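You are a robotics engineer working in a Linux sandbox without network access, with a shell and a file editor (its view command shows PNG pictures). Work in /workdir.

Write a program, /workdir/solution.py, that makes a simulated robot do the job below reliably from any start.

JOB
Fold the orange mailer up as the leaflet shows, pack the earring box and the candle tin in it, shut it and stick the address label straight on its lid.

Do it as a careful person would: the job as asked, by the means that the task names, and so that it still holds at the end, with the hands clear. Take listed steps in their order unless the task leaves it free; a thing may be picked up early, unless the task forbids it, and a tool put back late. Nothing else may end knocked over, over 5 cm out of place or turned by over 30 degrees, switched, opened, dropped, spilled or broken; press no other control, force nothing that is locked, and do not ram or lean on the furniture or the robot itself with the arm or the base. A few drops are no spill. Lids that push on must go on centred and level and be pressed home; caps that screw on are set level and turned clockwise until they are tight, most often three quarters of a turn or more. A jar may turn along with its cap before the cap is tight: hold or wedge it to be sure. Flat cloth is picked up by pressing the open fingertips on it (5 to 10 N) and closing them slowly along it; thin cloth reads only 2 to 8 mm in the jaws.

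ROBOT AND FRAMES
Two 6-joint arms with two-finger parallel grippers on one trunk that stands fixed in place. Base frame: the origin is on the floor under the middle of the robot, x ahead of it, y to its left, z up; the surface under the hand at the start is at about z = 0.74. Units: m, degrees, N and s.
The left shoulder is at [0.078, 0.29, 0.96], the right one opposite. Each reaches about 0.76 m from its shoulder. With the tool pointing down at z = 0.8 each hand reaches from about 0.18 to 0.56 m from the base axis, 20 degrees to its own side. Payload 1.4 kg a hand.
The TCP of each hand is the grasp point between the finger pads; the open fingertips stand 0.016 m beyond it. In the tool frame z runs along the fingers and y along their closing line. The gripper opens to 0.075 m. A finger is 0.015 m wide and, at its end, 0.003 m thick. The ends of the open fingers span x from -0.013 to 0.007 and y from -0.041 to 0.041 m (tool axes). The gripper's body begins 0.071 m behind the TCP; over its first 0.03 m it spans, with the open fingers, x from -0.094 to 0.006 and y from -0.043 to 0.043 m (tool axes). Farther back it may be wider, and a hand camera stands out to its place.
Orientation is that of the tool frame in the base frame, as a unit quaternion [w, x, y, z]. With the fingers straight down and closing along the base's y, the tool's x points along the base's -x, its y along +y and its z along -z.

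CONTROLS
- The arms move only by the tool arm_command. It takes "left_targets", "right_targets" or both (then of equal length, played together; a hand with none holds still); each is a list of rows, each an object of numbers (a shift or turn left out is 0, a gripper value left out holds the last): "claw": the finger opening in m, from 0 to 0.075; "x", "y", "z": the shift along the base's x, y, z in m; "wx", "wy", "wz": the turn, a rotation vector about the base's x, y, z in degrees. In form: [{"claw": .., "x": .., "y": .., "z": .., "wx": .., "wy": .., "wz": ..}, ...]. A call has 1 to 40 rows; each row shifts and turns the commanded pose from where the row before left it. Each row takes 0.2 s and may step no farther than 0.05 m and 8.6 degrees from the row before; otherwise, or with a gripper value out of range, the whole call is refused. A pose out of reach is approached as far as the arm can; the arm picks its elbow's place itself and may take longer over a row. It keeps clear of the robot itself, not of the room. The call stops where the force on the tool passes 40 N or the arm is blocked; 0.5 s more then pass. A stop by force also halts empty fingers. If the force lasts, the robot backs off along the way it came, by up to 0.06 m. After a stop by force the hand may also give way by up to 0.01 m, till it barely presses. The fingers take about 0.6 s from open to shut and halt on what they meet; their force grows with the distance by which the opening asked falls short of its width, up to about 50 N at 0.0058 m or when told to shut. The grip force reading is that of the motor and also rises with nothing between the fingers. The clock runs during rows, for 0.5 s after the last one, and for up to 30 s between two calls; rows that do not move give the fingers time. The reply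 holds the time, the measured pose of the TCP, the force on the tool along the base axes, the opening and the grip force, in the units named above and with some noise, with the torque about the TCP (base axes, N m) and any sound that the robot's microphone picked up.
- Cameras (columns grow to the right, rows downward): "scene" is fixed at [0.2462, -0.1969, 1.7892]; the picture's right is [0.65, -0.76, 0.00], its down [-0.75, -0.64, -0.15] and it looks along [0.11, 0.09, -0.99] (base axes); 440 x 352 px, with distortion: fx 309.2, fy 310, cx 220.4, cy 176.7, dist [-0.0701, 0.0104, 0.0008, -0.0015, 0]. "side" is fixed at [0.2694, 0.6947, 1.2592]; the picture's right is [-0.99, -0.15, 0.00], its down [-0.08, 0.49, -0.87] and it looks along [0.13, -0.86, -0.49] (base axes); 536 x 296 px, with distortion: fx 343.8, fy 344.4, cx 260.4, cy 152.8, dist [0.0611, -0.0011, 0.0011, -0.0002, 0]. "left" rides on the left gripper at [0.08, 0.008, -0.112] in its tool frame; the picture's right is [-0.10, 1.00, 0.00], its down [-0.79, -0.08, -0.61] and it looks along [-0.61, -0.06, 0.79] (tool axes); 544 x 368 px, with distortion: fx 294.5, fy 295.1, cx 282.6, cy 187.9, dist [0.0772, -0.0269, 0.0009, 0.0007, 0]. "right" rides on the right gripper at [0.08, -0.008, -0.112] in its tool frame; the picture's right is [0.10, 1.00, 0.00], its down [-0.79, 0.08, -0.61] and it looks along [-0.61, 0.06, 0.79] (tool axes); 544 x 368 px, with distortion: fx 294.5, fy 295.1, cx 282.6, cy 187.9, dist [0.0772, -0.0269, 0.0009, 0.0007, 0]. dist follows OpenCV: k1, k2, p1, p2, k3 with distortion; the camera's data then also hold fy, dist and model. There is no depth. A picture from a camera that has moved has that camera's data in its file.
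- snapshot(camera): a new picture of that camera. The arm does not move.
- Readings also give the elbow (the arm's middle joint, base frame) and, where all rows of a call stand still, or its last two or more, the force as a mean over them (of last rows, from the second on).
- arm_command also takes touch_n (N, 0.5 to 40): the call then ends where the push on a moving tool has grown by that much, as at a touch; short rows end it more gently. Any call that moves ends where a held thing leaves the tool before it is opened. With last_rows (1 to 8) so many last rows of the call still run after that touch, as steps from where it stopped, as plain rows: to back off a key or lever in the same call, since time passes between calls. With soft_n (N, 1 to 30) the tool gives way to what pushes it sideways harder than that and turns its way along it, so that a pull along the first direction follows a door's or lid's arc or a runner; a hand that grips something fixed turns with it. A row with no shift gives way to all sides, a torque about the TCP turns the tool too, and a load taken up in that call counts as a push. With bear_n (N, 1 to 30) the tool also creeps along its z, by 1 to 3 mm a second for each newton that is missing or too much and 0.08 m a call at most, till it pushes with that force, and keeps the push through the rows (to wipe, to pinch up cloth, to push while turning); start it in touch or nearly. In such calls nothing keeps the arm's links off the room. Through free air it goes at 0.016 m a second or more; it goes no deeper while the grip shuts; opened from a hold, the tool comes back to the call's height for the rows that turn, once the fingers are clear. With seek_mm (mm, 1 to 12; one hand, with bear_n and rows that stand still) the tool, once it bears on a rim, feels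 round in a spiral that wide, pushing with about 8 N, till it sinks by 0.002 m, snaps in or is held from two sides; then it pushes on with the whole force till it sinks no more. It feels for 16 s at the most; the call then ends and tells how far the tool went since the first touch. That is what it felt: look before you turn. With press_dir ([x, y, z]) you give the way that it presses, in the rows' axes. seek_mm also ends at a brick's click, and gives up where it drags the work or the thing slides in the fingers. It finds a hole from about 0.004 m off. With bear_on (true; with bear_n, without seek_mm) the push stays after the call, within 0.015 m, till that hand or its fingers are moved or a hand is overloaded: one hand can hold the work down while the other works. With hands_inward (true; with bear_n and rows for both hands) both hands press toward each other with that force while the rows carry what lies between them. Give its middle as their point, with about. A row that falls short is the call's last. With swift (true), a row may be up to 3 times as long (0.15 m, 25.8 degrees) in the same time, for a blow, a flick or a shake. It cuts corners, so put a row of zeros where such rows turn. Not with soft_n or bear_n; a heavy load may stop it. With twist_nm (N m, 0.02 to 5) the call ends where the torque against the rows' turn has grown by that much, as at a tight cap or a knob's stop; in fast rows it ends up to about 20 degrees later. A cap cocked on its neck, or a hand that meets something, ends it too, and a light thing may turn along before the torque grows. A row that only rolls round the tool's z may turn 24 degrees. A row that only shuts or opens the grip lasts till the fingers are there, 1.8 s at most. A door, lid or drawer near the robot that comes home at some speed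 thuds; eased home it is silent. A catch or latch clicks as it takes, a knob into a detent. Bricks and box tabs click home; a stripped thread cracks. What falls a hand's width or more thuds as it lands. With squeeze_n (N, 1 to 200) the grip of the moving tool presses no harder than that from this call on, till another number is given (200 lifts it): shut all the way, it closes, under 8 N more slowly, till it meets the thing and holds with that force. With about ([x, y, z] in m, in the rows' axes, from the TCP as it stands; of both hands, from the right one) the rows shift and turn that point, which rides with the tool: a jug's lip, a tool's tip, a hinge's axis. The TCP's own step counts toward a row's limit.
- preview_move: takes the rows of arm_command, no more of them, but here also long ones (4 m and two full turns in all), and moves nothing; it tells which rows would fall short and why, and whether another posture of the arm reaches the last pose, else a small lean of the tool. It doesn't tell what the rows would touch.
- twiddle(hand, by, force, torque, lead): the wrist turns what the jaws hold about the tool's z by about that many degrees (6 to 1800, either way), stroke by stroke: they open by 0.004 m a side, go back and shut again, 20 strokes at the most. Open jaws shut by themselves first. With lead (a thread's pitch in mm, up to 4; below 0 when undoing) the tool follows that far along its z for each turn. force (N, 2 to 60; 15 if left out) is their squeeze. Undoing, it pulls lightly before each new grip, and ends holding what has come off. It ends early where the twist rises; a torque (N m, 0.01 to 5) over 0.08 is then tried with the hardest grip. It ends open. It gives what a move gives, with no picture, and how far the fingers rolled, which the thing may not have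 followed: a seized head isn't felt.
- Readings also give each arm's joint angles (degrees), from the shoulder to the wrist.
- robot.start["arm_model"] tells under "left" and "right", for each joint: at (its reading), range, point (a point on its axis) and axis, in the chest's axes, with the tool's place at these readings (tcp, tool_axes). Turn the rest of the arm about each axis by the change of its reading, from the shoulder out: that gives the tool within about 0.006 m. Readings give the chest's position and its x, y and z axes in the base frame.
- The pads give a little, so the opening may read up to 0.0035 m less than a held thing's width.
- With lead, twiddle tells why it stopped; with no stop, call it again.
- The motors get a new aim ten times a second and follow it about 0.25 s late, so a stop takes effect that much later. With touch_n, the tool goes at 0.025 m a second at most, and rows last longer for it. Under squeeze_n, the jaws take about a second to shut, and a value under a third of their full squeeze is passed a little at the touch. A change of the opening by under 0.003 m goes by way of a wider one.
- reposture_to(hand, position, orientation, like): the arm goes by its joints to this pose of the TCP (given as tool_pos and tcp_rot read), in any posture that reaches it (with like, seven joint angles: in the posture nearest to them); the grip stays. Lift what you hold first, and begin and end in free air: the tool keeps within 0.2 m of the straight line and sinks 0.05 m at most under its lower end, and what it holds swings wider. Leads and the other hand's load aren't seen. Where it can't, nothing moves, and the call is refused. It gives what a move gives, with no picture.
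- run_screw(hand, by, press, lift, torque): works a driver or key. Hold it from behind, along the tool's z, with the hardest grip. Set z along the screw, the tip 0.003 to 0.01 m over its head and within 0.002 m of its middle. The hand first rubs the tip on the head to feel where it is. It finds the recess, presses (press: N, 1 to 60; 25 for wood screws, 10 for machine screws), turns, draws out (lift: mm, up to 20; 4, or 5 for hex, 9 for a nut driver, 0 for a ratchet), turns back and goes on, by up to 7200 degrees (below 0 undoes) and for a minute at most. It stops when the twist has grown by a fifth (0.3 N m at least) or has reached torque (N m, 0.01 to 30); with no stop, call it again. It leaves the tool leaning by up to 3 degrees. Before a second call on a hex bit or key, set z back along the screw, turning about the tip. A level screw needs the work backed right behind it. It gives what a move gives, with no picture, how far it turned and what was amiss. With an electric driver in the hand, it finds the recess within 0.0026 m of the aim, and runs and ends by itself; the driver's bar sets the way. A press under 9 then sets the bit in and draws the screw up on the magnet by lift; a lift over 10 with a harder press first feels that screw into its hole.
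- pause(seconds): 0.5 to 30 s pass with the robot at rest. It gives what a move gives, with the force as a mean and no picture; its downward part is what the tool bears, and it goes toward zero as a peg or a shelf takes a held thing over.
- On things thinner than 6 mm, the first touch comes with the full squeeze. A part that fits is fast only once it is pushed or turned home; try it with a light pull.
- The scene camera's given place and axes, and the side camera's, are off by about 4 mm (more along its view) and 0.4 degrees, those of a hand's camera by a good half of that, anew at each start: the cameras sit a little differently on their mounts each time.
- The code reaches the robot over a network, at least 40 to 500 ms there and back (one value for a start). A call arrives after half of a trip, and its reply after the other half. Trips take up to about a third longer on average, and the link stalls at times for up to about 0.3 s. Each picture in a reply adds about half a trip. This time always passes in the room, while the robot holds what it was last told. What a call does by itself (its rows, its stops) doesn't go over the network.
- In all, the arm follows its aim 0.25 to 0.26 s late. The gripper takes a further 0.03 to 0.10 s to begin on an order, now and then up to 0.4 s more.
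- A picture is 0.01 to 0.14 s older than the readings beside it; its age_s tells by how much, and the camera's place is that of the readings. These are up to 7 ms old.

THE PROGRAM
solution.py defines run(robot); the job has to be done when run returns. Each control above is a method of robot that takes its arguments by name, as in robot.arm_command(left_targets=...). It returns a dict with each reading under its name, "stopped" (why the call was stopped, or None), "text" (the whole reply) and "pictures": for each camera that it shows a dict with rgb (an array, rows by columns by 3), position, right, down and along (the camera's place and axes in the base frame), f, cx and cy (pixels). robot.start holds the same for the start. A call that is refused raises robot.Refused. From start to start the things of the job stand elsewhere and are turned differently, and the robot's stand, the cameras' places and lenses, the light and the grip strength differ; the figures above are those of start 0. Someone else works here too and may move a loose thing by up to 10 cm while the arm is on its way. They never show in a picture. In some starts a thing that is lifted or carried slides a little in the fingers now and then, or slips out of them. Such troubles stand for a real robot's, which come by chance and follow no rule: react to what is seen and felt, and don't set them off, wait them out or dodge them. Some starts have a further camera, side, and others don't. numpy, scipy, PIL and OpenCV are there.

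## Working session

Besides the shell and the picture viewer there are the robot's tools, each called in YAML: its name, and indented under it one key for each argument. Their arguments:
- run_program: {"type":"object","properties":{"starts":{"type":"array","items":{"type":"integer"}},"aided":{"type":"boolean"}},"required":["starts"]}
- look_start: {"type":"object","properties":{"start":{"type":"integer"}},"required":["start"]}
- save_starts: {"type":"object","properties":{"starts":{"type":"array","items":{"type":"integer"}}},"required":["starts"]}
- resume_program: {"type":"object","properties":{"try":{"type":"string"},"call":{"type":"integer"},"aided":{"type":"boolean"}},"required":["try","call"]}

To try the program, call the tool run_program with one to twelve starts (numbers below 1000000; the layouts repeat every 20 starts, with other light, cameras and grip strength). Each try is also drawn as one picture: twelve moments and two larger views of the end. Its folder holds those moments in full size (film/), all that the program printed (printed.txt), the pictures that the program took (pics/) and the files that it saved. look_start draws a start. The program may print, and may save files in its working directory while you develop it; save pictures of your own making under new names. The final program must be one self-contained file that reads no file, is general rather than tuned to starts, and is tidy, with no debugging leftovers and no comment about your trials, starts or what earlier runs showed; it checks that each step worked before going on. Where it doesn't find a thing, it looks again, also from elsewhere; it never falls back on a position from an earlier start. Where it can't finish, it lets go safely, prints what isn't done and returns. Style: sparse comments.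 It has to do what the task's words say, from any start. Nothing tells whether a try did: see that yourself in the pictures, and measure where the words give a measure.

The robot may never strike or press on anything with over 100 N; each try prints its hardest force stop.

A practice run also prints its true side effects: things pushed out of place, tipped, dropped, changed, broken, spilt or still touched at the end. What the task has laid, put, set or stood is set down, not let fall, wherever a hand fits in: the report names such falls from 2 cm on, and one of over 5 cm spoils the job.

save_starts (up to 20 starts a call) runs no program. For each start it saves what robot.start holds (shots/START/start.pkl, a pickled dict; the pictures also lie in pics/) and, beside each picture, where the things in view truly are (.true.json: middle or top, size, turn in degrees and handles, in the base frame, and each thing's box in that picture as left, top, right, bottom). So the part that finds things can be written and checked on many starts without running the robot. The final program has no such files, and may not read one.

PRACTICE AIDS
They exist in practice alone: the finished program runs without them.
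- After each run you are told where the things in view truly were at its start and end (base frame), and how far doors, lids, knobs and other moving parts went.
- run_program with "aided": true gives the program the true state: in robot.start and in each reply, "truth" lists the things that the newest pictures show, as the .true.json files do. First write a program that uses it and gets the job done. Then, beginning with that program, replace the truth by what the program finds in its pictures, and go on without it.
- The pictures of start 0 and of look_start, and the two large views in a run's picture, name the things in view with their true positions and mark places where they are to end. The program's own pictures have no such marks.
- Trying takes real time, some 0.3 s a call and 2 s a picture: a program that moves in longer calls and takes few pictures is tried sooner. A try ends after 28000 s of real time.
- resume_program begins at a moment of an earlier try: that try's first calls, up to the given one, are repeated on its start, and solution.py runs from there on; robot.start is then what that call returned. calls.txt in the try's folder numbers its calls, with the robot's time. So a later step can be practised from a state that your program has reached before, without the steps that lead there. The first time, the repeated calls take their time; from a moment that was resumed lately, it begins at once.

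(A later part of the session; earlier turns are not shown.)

resume_program:
  try: "069_start17"
  call: 583
  aided: true

```text
start 17: the program crashed; ended at 994 s after 2 calls; force stops 0; side effects: none; picture: runs/070_start17/film.png
truly, at the start (base frame, m): orange mailer middle [0.376, -0.01, 0.741], turned -97.0 degrees; earring box middle [0.351, 0.301, 0.748], turned -130.0 degrees; orange mailer inside top [0.38, -0.011, 0.743], turned -97.0 degrees; candle tin middle [0.451, 0.268, 0.748], turned -139.0 degrees; address label middle [0.388, -0.325, 0.815], turned -88.0 degrees; orange mailer right front ear middle [0.285, -0.102, 0.741], turned to -0.0 degrees (shut 90.0, open 0.0); orange mailer front wall middle [0.296, 0.0, 0.741], turned to 0.0 degrees (shut 90.0, open 0.0); orange mailer right outer wall middle [0.362, -0.122, 0.741], turned to -0.0 degrees (shut 90.0, open 0.0); orange mailer right wall top middle [0.358, -0.154, 0.741], turned to -0.0 degrees (shut 90.0, open 0.0); orange mailer right inner wall middle [0.354, -0.185, 0.741], turned to -0.0 degrees (shut 90.0, open 0.0); orange mailer left inner wall middle [0.398, 0.165, 0.741], turned to -0.0 degrees (shut 90.0, open 0.0); orange mailer left wall top middle [0.394, 0.134, 0.741], turned to -0.0 degrees (shut 90.0, open 0.0); orange mailer left front ear middle [0.31, 0.101, 0.741], turned to -0.0 degrees (shut 90.0, open 0.0); orange mailer left outer wall middle [0.39, 0.102, 0.741], turned to -0.0 degrees (shut 90.0, open 0.0); orange mailer right back ear middle [0.442, -0.121, 0.741], turned to 0.0 degrees (shut 90.0, open 0.0); orange mailer back wall middle [0.456, -0.02, 0.741], turned to -0.0 degrees (shut 90.0, open 0.0)
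truly, at the end (base frame, m): orange mailer middle [0.396, 0.006, 0.741], turned -60.0 degrees; earring box middle [0.413, -0.021, 0.751], turned -148.0 degrees; orange mailer inside top [0.399, 0.008, 0.743], turned -60.0 degrees; candle tin middle [0.385, 0.031, 0.751], turned -121.0 degrees; address label middle [0.388, -0.325, 0.815], turned -88.0 degrees; orange mailer left wall top middle [0.355, 0.075, 0.799], turned to 91.6 degrees (shut 90.0, open 0.0); label feeder middle [0.433, -0.323, 0.777], turned -88.0 degrees; orange mailer left lid wing middle [0.365, 0.068, 0.783], turned to 97.7 degrees (shut 90.0, open 0.0); orange mailer left outer wall middle [0.354, 0.078, 0.771], turned to 89.5 degrees (shut 90.0, open 0.0); orange mailer left inner wall middle [0.357, 0.072, 0.771], turned to 87.7 degrees (shut 90.0, open 0.0); orange mailer lid middle [0.402, 0.009, 0.803], turned to 89.9 degrees (shut 90.0, open 0.0); orange mailer tuck flap middle [0.356, -0.017, 0.782], turned to 88.3 degrees (shut 90.0, open 0.0); orange mailer front wall middle [0.351, -0.021, 0.77], turned to 88.5 degrees (shut 90.0, open 0.0); orange mailer back wall middle [0.442, 0.033, 0.771], turned to 85.4 degrees (shut 90.0, open 0.0); orange mailer right lid wing middle [0.434, -0.051, 0.783], turned to 100.8 degrees (shut 90.0, open 0.0); orange mailer right wall top middle [0.437, -0.063, 0.799], turned to 90.7 degrees (shut 90.0, open 0.0)
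truly, parts that move: orange mailer right front ear turns from 90 (shut) to 0 (open) degrees: -0 at the start, -0 to -0 on the way, -0 at the end; orange mailer front wall turns from 90 (shut) to 0 (open) degrees: 0 at the start, 0 to 90.6 on the way, 88.5 at the end; orange mailer right outer wall turns from 90 (shut) to 0 (open) degrees: -0 at the start, -0 to 89.5 on the way, 89.5 at the end; orange mailer right wall top turns from 90 (shut) to 0 (open) degrees: -0 at the start, -0 to 91.7 on the way, 90.7 at the end; orange mailer right inner wall turns from 90 (shut) to 0 (open) degrees: -0 at the start, -0 to 88.6 on the way, 88.6 at the end; orange mailer left inner wall turns from 90 (shut) to 0 (open) degrees: -0 at the start, -0 to 87.7 on the way, 87.7 at the end; orange mailer left wall top turns from 90 (shut) to 0 (open) degrees: -0 at the start, -0 to 93.1 on the way, 91.6 at the end; orange mailer left front ear turns from 90 (shut) to 0 (open) degrees: -0 at the start, -0 to -0 on the way, -0 at the end
[{'name': 'address label', 'centre': [0.388, -0.325, 0.815], 'size': [0.056, 0.076, 0.0], 'yaw': -88.0, 'tilt': 0, 'foot_top_z': [0.815, 0.816]}, {'name': 'label feeder', 'centre': [0.433, -0.323, 0.777], 'size': [0.12, 0.118, 0.075], 'yaw': -88.0, 'tilt': 0, 'foot_top_z': [0.74, 0.815]}]
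Traceback (most recent call last):
  File "solution.py", line 6, in run
    print(r['right_tool_pos'],r['right_tcp_rot'])
          ~^^^^^^^^^^^^^^^^^^
KeyError: 'right_tool_pos'
```

```bash
cd /workdir; wc -l src/*.py; ls runs | tail -8; ls runs/070_start17/pics
```

```text
    59 src/card.py
   484 src/core.py
   316 src/hands.py
   304 src/plan.py
   510 src/task.py
   450 src/vision.py
  2123 total
066_start12
066_start13
066_start17
066_start9
067_start17
068_start17
069_start17
070_start17
639_right.json
639_right.png
640_scene.json
640_scene.png
```

```bash
cd /workdir; cat src/task.py
```

```text
from plan import *

# ---------------------------------------------------------------- the job

SIDEWAYS, FACING = ((1, 0), (-1, 180)), -90
LABEL_X = 12
ASIDE = Way((215, -5, 52), tilt(0, 0, 40), 2, 1)


def flat(dip, camera, skew):
    """Jaws in a plane that dips toward +y, the camera to the left (+1) or right, the fingers skewed within the plane."""
    x = np.array([-camera, 0, 0.0])
    return rx(-dip) @ rz(skew) @ np.c_[x, np.cross(EYE[1], x), EYE[1]]


class Job(Planner):

    # ------------------------------------------------ back and front walls

    def press_down(self, pin, force):
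        self.do(other=[pin.but(speed=30), pin.but(force=force, speed=60)])

    def lift_base(self):
        """Tips the base up about the back crease while the other hand holds the back wall down."""
        def arc(angle, radius, roll, claw, along=0, across=0, speed=150):
            y, z = polar(radius, angle)
            force = polar(along, -angle) + polar(across * min(1, angle / 15), 90 - angle)
            return Way((30, 51.5 - y, z), tilt(-90, 0, roll), claw, -1, (0, *force), speed)

        pin, edge = Way((-20, 98, 3), tilt(-90, 0, -48), 2), arc(0, 172, 6, 72)
        under = arc(2, 178, 33, 62)
        lying = self.state['back'] < 5
        self.go(edge.by(z=50) if lying else under.by(z=70), pin.by(z=45))
        self.confirm()
        self.do([edge.by(z=9) if lying else under.by(z=20)], [pin.by(z=10)], settle=True)
        self.confirm()
        self.press_down(pin, (0, -4, -27))
        if lying:
            # the fingertip carries the edge up by friction, far enough to leave a gap under it
            self.do([edge.but(speed=30), edge.but(force=(0, 0, -3), speed=30), edge.by(y=13, force=(0, 0, -3), speed=40),
                     edge.by(y=13, force=(0, 4, -3), speed=60)])
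            self.do([arc(0.5, 159, 6, 72, 5, 2.5, 40)] + [arc(a, 159, 6 - a / 6, 72, 12, 2.5, 60) for a in (2, 5, 10, 15, 20, 28, 36)])
            self.do([arc(33, 159, 3, 72), arc(28, 188, 6, 72), arc(11, 188, 33, 62)])
        self.do([under.but(speed=100), arc(4, 138, 33, 62, 4, 2, 60)])
        self.do([arc(a, 139, 33, 48, np.interp(a, (15, 60), (3, 0)), 2.7, 100) for a in range(15, 110, 13)],
                [pin.but(force=(0, -2, -18))])
        self.expect(back=106)
        self.do([arc(a, 139, 33, 48) for a in (90, 75, 60, 44)] + [arc(44, 139, 33, 48).back(65)])
        self.do(other=[pin.but(speed=100), pin.by(y=40, z=55)])
        self.expect(back=50)

    def crease_back(self):
        """Bends the back crease as far as it goes and keeps it there, so that it stays nearly square."""
        def arc(angle, push=0, speed=150):
            y, z = polar(135, angle)
            return Way((20, 51.5 - y, z + 5), tilt(-90, 0, 40), 2, 0, (0, *polar(push, 90 - angle)), speed)

        pin, start = Way((0, 245, 3), tilt(-90, 0, -25), 2), self.state['back']
        self.go(arc(start - 16).back(70), pin.by(z=45))
        self.confirm()
        self.do([arc(start - 16)], [pin.by(z=10)])
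        self.confirm()
        self.press_down(pin, (0, 0, -15))
        self.do([arc(a, 2) for a in np.linspace(start, 142, 6)] + [arc(150, 2.5, 80)])
        self.wait(30)
        self.do([arc(a, 0, 200) for a in np.linspace(140, 64, 6)] + [arc(64).back(70)])
        self.do(other=[pin.but(speed=100), pin.by(y=15, z=60)])
        self.expect(back=82)

    def fold_front(self):
        """Pinches the raised front wall and rolls it over while laying the base back on the table."""
        def grip(tip, bend, claw=0, depth=16, force=(0, 0), speed=70):
            R, t = fold({'front': bend}, *tipped(tip))['front']
            return Way(R @ (32, -51.5 - depth, 1.5) + t, R @ rz(-18) @ tilt(-90, 0, 90), claw, 0, (0, *force), speed)

        start = self.state['back'] * self.state['on_back'], self.state['front']
        self.go(grip(*start, 40, 85))
        self.confirm()
        self.do([grip(*start, 40, speed=80)], settle=True)
        self.do([grip(*start)], hold=3)
        self.pinched(self.roles()[0], 'front wall')
        self.expect(on_back=False, back=66, front=60)
        self.do([grip(a, b, force=polar(3.6 * (a < 60), -90 - a) + polar(4 * (20 < a < 60), -a))
                 for a, b in ((70, 2), (55, 7), (35, 33), (15, 73)) if a < start[0]] + [grip(0, 106, force=(0, -6.6))])
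        self.wait(5)
        self.do([grip(0, 70, force=(0, -1), speed=100)])
        self.do([grip(0, 70, 50)], hold=3)
        self.do([grip(0, 70, 50, 95, speed=120)])

    # ------------------------------------------------ ears and side walls

    def hold_front(self, pitch=24):
        hold, over = self.take_front(-1, pitch)
        self.do(other=[hold.but(force=(0, 0, -14))])
        self.confirm(self.roles()[0])
        return hold, over

    def fold_ears(self):
        """Pushes one side's two ears well past square, so that they spring back to it."""
        def back(e, push=0):
            x, y = polar(35, -e) + polar(7, 90 - e)
            R = lean(*[np.interp(e, (-15, 45, 90, 125, 155), v)
                       for v in ((0, -20, -40, -55, -60), (42, 42, 35, 30, 25), (0, -15, -20, -25, -30))])
            return Way((80 + x, 51.5 + y, 14), R, 2, 0, (*polar(push, -90 - e), 0), 80)

        def front(e, push=0):
            x, y = polar(35, e) + polar(7, e - 90)
            return Way((80 + x, -51.5 + y, 14), lean(-60, 30, np.interp(e, (0, 90, 155), (-15, -5, 0))), 2, 0,
                       (*polar(push, 90 + e), 0), 80)

        hold, sweep = self.hold_front(), (10, 45, 70, 90, 110, 125, 140, 155)
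        self.go(back(-15).but(tip=(152, 80, 34)))
        self.do([back(-15).but(tip=(135, 74, 16), speed=100), back(-15)], settle=True)
        self.do([back(e, 3.2) for e in sweep])
        self.wait(3)
        self.do([back(120), back(80), back(55), back(55).but(tip=(140, 0, 37), speed=150)]
                + [front(-15).but(tip=tip, speed=150) for tip in ((155, -75, 37), (125, -75, 16))] + [front(-15)])
        self.do([front(e, 3.2) for e in sweep])
        self.wait(3)
        self.do([front(120), front(80), front(55), front(55).but(tip=(145, -15, 37), speed=150), front(55).but(tip=(160, -15, 70), speed=150)])
        self.expect(back_ear_=88, front_ear_=90, back=min(self.state['back'], 66))
        self.leave_front(*hold)

    def inner_way(self, wall, curl, force, claw, pitch=50, roll=15, y=34, speed=60):
        """A fingertip pushing on the side flap's inner wall."""
        R, t = fold({'outer+': wall, 'top+': curl / 2, 'inner+': curl / 2})['inner+']
        return Way(R @ (188, y, -1.5) + t + (0, 0, 2), tilt(0, pitch, roll), claw, 1, force * R[:, 2], speed)

    def bend_side(self, hold):
        """Raises the front of the mailer to get a finger under the side flap, and gives the flap a first bend."""
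        def chord(angle, length, along, across):
            (x, z), (fx, fz) = polar(length, angle), polar(-along, angle) + polar(across, angle + 90)
            return Way((83.2 + x, -30, z - 10), tilt(0, 0, 24), 2, 1, (fx, 0, fz), 50)

        edge, push = Way((216, -30, 5), tilt(0, 0, 24), 2, 1, speed=60), self.inner_way
        self.go(edge.by(z=28))
        self.do([edge.by(z=9), edge], [hold.but(speed=100), hold.by(z=27)])
        self.do([edge.by(x=-12, z=-1, force=(-3, 0, 0), speed=50)])
        self.do([chord(10, 120, 4, 1), chord(14, 119, 4.5, 1.5)], [hold, hold.but(force=(0, 0, -14))])
        self.do([chord(25, 118, 4, 2), chord(38, 117, 3, 2.4), push(50, 20, 2.5, 2, 15, 22, -20), push(70, 20, 2.5, 2, 30, 15, -5)])
        self.do([push(50, 10, 0, 2, 15, 22, -5, 150), push(25, 0, 0, 2, 0, 30, -5, 150), ASIDE])
        self.expect(outer_=38, top_=3, inner_=3)

    def right_back(self):
        """Pushes the back wall upright, or else its ear would prop the side wall's top."""
        lid = ASIDE.but(finger=0)
        self.do([lid.but(tip=tip) for tip in ((205, 90, 82), (160, 125, 92))]
                + [lid.but(tip=tip, speed=100) for tip in ((108, 118, 92), (108, 75, 102))]
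                + [lid.but(tip=(108, 56, 102), force=(0, -1, 0), speed=60)])
        self.wait(2)
        self.do([lid.but(tip=(108, 80, 102), speed=60), lid.but(tip=(165, 85, 97)), lid.but(tip=(215, 70, 72)), ASIDE])
        self.expect(back=81)

    def roll_side(self):
        """Rolls a side flap over the ears and presses its tab into the slot."""
        def prop(wall, force, pitch, roll, speed=60):
            x, z = polar(42, wall) + polar(2, wall - 90)
            fx, fz = polar(force, wall + 90)
            return Way((83.2 + x, 34, z), tilt(0, pitch, roll), 66, -1, (fx, 0, fz), speed)

        def astride(x, z, roll, claw, force=0, speed=50):
            return Way((x, 37, z), tilt(0, 52, roll), claw, 0, (0, 0, -force), speed)

        hold, push = self.hold_front(), self.inner_way
        before = self.state
        if self.angle('outer_') < 15 and self.angle('top_') + self.angle('inner_') < 50:
            self.bend_side(hold[0])
        else:
            self.go(ASIDE)
        if self.state['back'] < 86:
            self.right_back()
        self.look(self.roles()[0], before=before, loose=('outer_', 'top_', 'inner_'))
        if self.angle('outer_') < 15:
            raise Trouble('the side flap has not come up')
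        if self.angle('top_') + self.angle('inner_') > 50:
            self.do([prop(35, 0, 30, 48, 150).by(x=50), prop(35, 0, 30, 48), prop(60, 2, 36, 44), prop(90, 3.5, 45, 36)])
        else:
            self.do([push(25, 0, 0, 2, 35, 30, speed=150), push(50, 10, 1, 2, 42, 22, speed=100), push(70, 20, 2.5, 20),
                     push(80, 22, 3, 40), push(90, 26, 3.5, 56), push(90, 65, 4, 56), push(90, 95, 4, 56)])
        self.text = ''
        self.do([push(90, 115, 3, 56), astride(43, 32, 10, 50).but(finger=1, force=(0, 0, -3))])
        self.do([astride(62, 31, 6, 38, 1.5), astride(68, 30, 4, 27), astride(77, 27, 1, 15)])
        # the gripper's body presses the wall's top while the jaws bring the tab over its slot
        press = partial(astride, 79, 14, 0, speed=40)
        self.do([press(15, 7)], contact=HEEL)
        for claw in (9, 8.4, 7.8, 7):
            self.do([press(claw, 7)], hold=2, contact=HEEL)
            self.do([press(claw, 22)], hold=2, contact=HEEL, firm=True)
            self.do([press(13, 22)], hold=2, contact=HEEL, firm=True)
            if self.clicked():
                break
        self.do([press(13).by(z=3), press(32).by(z=3)], hold=1, contact=HEEL)
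        self.do([Way((80, -20, 85), tilt(0, 35), 32, speed=120)])
        self.expect(outer_=90, top_=88, inner_=92, back=87)
        self.leave_front(*hold)
        self.clicked()

    def clicked(self):
        """Whether the side wall's tab has been heard to go home."""
        if self.tape is None and 'click' in self.text:
            self.locked.add(self.s)
        return self.tape is not None or self.s in self.locked

    def seat_side(self):
        """Presses a rolled wall's top, which drives its tab home."""
        top = Way((78, -8, 60), lean(-52, -3, -22), 2)
        self.park(self.roles()[1])
        self.go(top.by(z=40))
        self.confirm()
        self.do([top.by(z=10, speed=80)], settle=True)
        self.text = ''
        self.do([top.but(speed=25), top.but(force=(0, 0, -22), speed=40)], hold=2)
        self.do([top.by(z=2, speed=80), top.by(6, -10, 40)])
        self.clicked()
        self.expect(top_=90, inner_=90)

    # ------------------------------------------------ goods

    def lowering(self, x):
        """The left or right hand's way down into the mailer."""
        return Way((x, 1, 7), tilt(0, 27), 56)

    def reach_in(self):
        for x in (-30, 30):
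            self.do([self.lowering(x).by(y=-20, z=90), self.lowering(x)])

    def inside(self, pose):
        R, t = place(pose_of(self.state))
        local = (place(pose)[1] - t) @ R
        return local[0] if within(local, 130, 80) else None

    def pack(self, name):
        for _ in range(5):
            try:
                if self.grips_on(name, (25,))[0][0] < 2:
                    self.set_aside(name, np.zeros((0, 3)))
                hand = self.grips_on(name, (25,))[0][1]
                self.arrange([self.reach_in], [(-SIDE[hand], FACING)])
                grip = next(option[1:] for option in self.grips_on(name, (25,)) if option[1] == hand)
                down = self.lowering(-np.copysign(30, sum(self.packed.values()) - 1)).moved(*place(pose_of(self.state)))
                over = down.but(claw=0).by(*rz(self.state['yaw']) @ (0, -14, 80))
                self.pick(name, *grip)
                self.fly({hand: over}, 12)
                self.play_ways({hand: [down.by(z=60, claw=0, speed=100)]})
                self.put(name, hand, down)
                self.inspect()
                self.seek(name, [self.view(hand)])
            except Trouble as trouble:
                self.recover(trouble)
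                self.inspect()
                self.seek(name)
            x = self.inside(self.things[name])
            if x is not None:
                self.packed[name] = x
                del self.things[name]
                return
        raise Trouble(f'the {name} could not be packed')

    # ------------------------------------------------ lid

    def needed(self, way):
        """The force that a crease calls for, read from how far the fingertip lags behind this waypoint."""
        hand, push = self.roles()[0], norm(way.force)
        if self.tape is not None:
            return push
        arm, way = self.arms[hand], self.placed(hand, way)
        missing = (way.tip - arm.tip()) @ way.force / push / arm.softness(arm.aim, way.force / push)
        return push + 0.7 * (missing + 0.2 * (push + missing))

    def fold_flap(self):
        """One hand holds the lid upright through its flat wing, the other cranks the tuck flap over."""
        def crank(e, push=0):
            R = lean(*[np.interp(e, (-20, 45, 90, 125, 155), v)
                       for v in ((-70, -70, -70, -60, -60), (60, 55, 45, 45, 45), (5, 0, -5, -25, -38))])
            return Way((25, *(polar(43, 90 + e) + polar(5, e) + (53, 162))), R, 2, 0, (0, *polar(push, 180 + e)), 70)

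        (hand, holder), hold = self.roles(), Way((-42, 53, 120), tilt(90, -50), 0, speed=60)
        lid = hold.but(tip=(-42, 51.5 + 122 / np.tan(np.radians(self.state['back'] + self.state['lid'] / 2)), 120), claw=40)
        self.go(other=lid.back(105))
        self.confirm()
        self.do(other=[lid.back(30, speed=120), lid], settle=True)
        self.grips[holder] = pose_of(self.state)
        self.do(other=[lid.but(claw=0)], hold=3)
        self.pinched(holder, 'lid')
        self.do(other=[hold])
        self.expect(back=89, lid=0)
        self.confirm(hand)
        self.go(crank(-20).but(tip=(110, 85, 240)))
        self.do([crank(-16)], settle=True)
        push = 8.5
        for e in (0, 12, 30, 48, 66, 84, 102, 120, 136):
            way = crank(e, push)
            self.do([way], [hold.but(force=way.force * [0, -1, 0], speed=70)])
            push = np.clip(self.needed(way), 6, 12) if e else push
        self.wait(15)
        self.do([crank(125), crank(100), crank(70), crank(70).but(tip=(120, 0, 200), speed=150)], [hold])
        self.expect(flap=79)
        self.do(other=[hold.but(claw=30)], hold=2)
        self.do(other=[hold.back(105, claw=30, speed=120)])
        self.grips = {}

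    def fold_wing(self):
        """Cranks a lid wing round with the fingertip near its outer edge; the lid sways with the push."""
        def crank(e, push=0):
            way = np.clip(e - 8, -4, 62)
            x, y = polar(39, -e) + polar(np.interp(e - way, (0, 50, 95), (8, 6, 1)), 90 - e)
            y += np.interp(e, (0, 20, 80, 135), (rest, 47, 47, 58)) if push else rest
            return Way((72 + x, y, 112), lean(-way, *polar(55, -way)), 2, 0, (*polar(push, -90 - e), 0), 80)

        hold = self.hold_front(36)
        rest, start = 51.5 + 115 / np.tan(np.radians(self.state['back'] + self.state['lid'] / 2)), self.angle('wing_') - 22
        self.go(crank(start).by(28, 10, 14))
        self.do([crank(start)], settle=True)
        push = 5.5
        for e in (0, 20, 40, 60, 80, 100, 120, 140, 160):
            if e > start + 12:
                self.do([crank(e - 10, push * (e > 0)), crank(e, push)])
                push = np.clip(0.92 * self.needed(crank(e, push)), 4, 8) if e > start + 32 else push
        self.wait(10)
        self.do([crank(130), crank(100), crank(70), crank(70).but(tip=(135, -25, 130), speed=150)])
        self.expect(wing_=98, back=85)
        self.leave_front(*hold)

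    def shut_lid(self):
        """Swings the lid down with its corner in the V of the open fingers, which keeps the flap bent in."""
        def vee(angle, reach, claw, force=(0, 0), roll=0, speed=60):
            y, z = hinge + polar(100 - reach, 90 + angle) + polar(1.5, angle)
            return Way((15, y, z), rx(roll) @ tilt(90, 30), claw, -1, (0, *force), speed)

        hinge, start = (51.5, 1.5) + polar(57.8, self.state['back']), self.state['back'] + self.state['lid'] - 90
        corner = vee(start, 10, 26)
        self.park(self.roles()[1])
        self.go(corner.by(15, 8, 35))
        self.confirm()
        self.do([corner.by(y=5, z=14, speed=80)], settle=True)
        self.confirm()
        self.do([corner.by(y=2, force=(0, 0, -2), speed=40), vee(start, 16, 26, (0, -5))])
        swing = ((0, 20, (-3, -9), 0), (12, 26, (-2, -9), 0), (25, 26, (-1, -7), 0), (40, 26, (0, -5), 10),
                 (52, 26, (0, -4), 22), (60, 26, (0, -3.7), 30), (68, 26, (0, -3.5), 36))
        self.do([vee(a, reach, 26, force, roll) for a, reach, force, roll in swing if a >= min(start, 68)])
        self.expect(lid=180 - self.state['back'], flap=90, **{'wing+': 90, 'wing-': 90})
        self.do([vee(70, 26, 50, (0, -4), 25)], hold=1)
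        self.do([vee(80, 26, 56, (0, -5), 5), vee(88, 26, 56, (0, -6), -10), vee(91, 26, 56, (0, -10), -15)])
        self.wait(10)
        self.do([vee(88, 26, 56, roll=-15), vee(88, 26, 56, roll=-15).but(tip=(15, -25, 120))])

    def square_up(self):
        """One hand presses the lid down and forward, the other pushes back the front wall, which the flap has forced out."""
        press, push = Way((-22, -15, 60), tilt(-90, 35), 2), Way((42, -56, 44), tilt(20, 42), 2)
        self.go(push.by(y=-35, z=22), press.by(x=-15, z=45))
        self.confirm()
        self.do([push.by(y=-18, speed=80)], [press.by(z=16, speed=80)], settle=True)
        self.press_down(press, (0, -3, -15))
        self.do([push.but(speed=25), push.by(y=3, force=(0, 4.5, 0), speed=30)], hold=5)
        self.do([push.by(y=-12, speed=50), push.by(y=-35, z=22)])
        self.do(other=[press.but(speed=60), press.by(z=45, speed=100)])
        self.expect(front=89, back=90, lid=91, flap=88)

    # ------------------------------------------------ label

    def label_grips(self):
        """The tool's axes that can take the label off the printer, the flattest first."""
        arm, options = self.arms['right'], []
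        for grip in product((40, 48, 56), (-1, 1), range(-32, 33, 8)):
            ways = [Way(tip, flat(*grip), 22).moved(*place(self.things[LABEL])) for tip in ((0, -24, 76), (0, -70, 110))]
            joints, rooms = zip(*[arm.inverse(w.p, w.R, False) for w in ways])
            bodies = [arm.body(q, 22) for q in joints]
            margin = min(2 * min(rooms), *[min(gap(b, TRUNK_BOXES), self.room.gaps(b[0][22:], b[1][22:]).min()) + 6 for b in bodies])
            options.append((min(margin, 18) - 0.6 * abs(grip[0] - 48) - grip[1] - 0.2 * abs(grip[2]), grip))
        return [grip for _, grip in sorted(options, reverse=True)]

    def take_label(self, jaws):
        R, t = place(self.things[LABEL])
        self.watch((200, 270), right=(t + (0, 0, LABEL_HEIGHT), (0.15, 0, -1)))
        self.seek(LABEL, [self.view('right')])
        grip = Way((0, -24, 76), flat(*jaws), 22, speed=40)
        there = lambda *ways: {'right': [way.moved(*place(self.things[LABEL])) for way in ways]}
        self.fly({'right': there(grip.by(y=-42, z=34))['right'][0]})
        self.play_ways(there(grip.by(y=-26, speed=80)), settle=True)
        self.play_ways(there(grip), settle=True)
        self.play_ways(there(grip.but(claw=0)), hold=4)
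        self.play_ways(there(*[grip.by(0, y, z, claw=0, speed=speed) for y, z, speed in ((-19, 5, 30), (-44, 25, 30), (-46, 60, 60))]))
        self.arms['right'].load = dict(ahead=50, radius=40, width=0)

    def lay_label(self, jaws):
        """Touches the label's far end to the lid and lays the rest down from there."""
        def arc(angle, radius=63, claw=0, speed=30):
            return Way((LABEL_X, *(polar(radius, 180 - angle) + (40, 60))), flat(*jaws), claw, speed=speed)

        thumb, dip = Way((LABEL_X - 5, 27, 60), tilt(-100, 38), 2), jaws[0]
        self.go(arc(dip).by(z=30), thumb.by(-85, 0, 55))
        self.confirm()
        self.do([arc(dip).by(z=12, speed=60)], settle=True)
        self.confirm()
        self.do([arc(dip - 2, speed=20)] + [arc(a, 62 + (a < 20)) for a in np.linspace(dip - 12, 6, 4)])
        self.do(other=[thumb.by(z=15, speed=80), thumb.but(speed=30), thumb.but(force=(0, 0, -6), speed=40)], hold=2)
        self.arms['right'].load = None
        self.do([arc(6, claw=12)], hold=3)
        self.do([arc(6, claw=12, speed=speed).by(*shift) for shift, speed in (((0, -20, -1), 20), ((0, -47, 6), 40), ((40, -57, 55), 100))])
        dabs = [thumb.but(tip=(LABEL_X + x, y, 60)) for x, y in ((0, 0), (0, -28), (-18, -28), (18, -28), (18, 28), (-18, 28))]
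        self.do(other=[thumb.by(z=10, speed=80)] + [way for dab in dabs for way in (
            dab.by(z=8, speed=100), dab.but(force=(0, 0, -6), speed=50), dab.by(z=8, speed=80))] + [thumb.by(-45, -15, 50)])

    def stick_label(self):
        grip = self.label_grips()[0]
        self.arrange([partial(self.lay_label, grip)], [(1, FACING)])
        self.take_label(grip)
        self.view('right')
        for _ in range(4):
            try:
                return self.lay_label(grip), self.check_label()
            except Moved as trouble:
                print(trouble)
                self.inspect()
        raise Trouble('the mailer does not stay in its place')

    def check_label(self):
        self.inspect()
        R, t = place(pose_of(self.state))
        expected = np.r_[(R @ (LABEL_X, 4, 0) + t)[:2], self.state['yaw']]
        pose, drop = max((hug(view, -view.orange / 0.15, block(56, 76, 60), expected) for view in map(self.view, HANDS)),
                         key=lambda found: found[1])
        skew = wrap(pose[2] - expected[2])
        print('label', ((place(pose)[1] - t) @ R).round(), skew, drop)
        if drop < 0.45 or abs(skew) > 6:
            raise Trouble('the label is not seen lying straight on the lid')

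    # ------------------------------------------------ order of work

    def attempt(self, stage, plans, done, then=(), tries=4):
        """Carries out a stage until the pictures show that it has worked."""
        while tries > 0:
            if self.state['on_back'] and plans is not SIDEWAYS:
                self.raise_front()
            before, tries = None, tries - 1
            try:
                self.arrange([stage, *then], plans)
                before = self.state
                stage()
            except Trouble as trouble:
                self.recover(trouble)
                if isinstance(trouble, Moved):
                    tries += 0.6
                elif before:
                    self.state = posed(self.rehearse(self.s, stage, state=before)[1], pose_of(self.state))
            self.inspect(before)
            if before and done():
                return
        raise Trouble('the mailer has not taken the fold')

    def raise_back(self):
        self.attempt(self.lift_base, SIDEWAYS, lambda: self.state['back'] > 35, (self.crease_back, self.fold_front), 6)

    def set_back(self):
        self.attempt(self.crease_back, SIDEWAYS, lambda: self.state['back'] > 75)

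    def raise_front(self):
        self.attempt(self.fold_front, SIDEWAYS, lambda: self.state['front'] > 42 and not self.state['on_back'])

    def turn_ears(self, s):
        self.attempt(self.fold_ears, [(s, FACING)], lambda: min(self.angle('back_ear_'), self.angle('front_ear_')) > 62)

    def raise_side(self, s):
        self.attempt(self.roll_side, [(s, FACING)], lambda: s in self.locked or self.angle('outer_') > 80)

    def lock_side(self, s):
        self.attempt(self.seat_side, [(s, FACING)], lambda: s in self.locked)

    def bend_flap(self):
        self.attempt(self.fold_flap, [(1, FACING), (-1, FACING)], lambda: self.state['flap'] > 62)

    def bend_wing(self, s):
        self.attempt(self.fold_wing, [(s, FACING)], lambda: self.angle('wing_') > 85)

    def close(self):
        def then():
            side, self.s = self.s, 1
            self.lay_label(self.label_grips()[0])
            self.s = side

        self.attempt(self.shut_lid, [(-1, FACING), (1, FACING)], lambda: self.state['back'] + self.state['lid'] > 160, [then])

    def square(self):
        self.attempt(self.square_up, [(1, FACING), (-1, FACING)], lambda: self.state['back'] + self.state['lid'] > 172)

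    def chores(self):
        sides = (('right', 1), ('left', -1))
        return [('finding the things', self.survey), ('raising the back wall', self.raise_back),
                ('creasing the back wall', self.set_back), ('the front wall', self.raise_front),
                *[(f'the {name} ears', partial(self.turn_ears, s)) for name, s in sides],
                *[(f'the {name} side wall', partial(self.raise_side, s)) for name, s in sides],
                *[(f'locking the {name} side wall', partial(self.lock_side, s)) for name, s in sides],
                *[(f'packing the {name}', partial(self.pack, name)) for name in GOODS],
                ('the tuck flap', self.bend_flap), *[(f'the {name} lid wing', partial(self.bend_wing, s)) for name, s in sides],
                ('shutting the lid', self.close), ('pressing the lid home', self.square),
                ('the address label', self.stick_label),
                ('clearing the hands', partial(self.park, *HANDS))]


def run(robot):
    job = Job(robot)
    chores = job.chores()
    try:
        while chores:
            chores[0][1]()
            del chores[0]
        print('Done.')
    except Trouble as trouble:
        job.recover(trouble)
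        print('Not done:', ', '.join(name for name, _ in chores))
```

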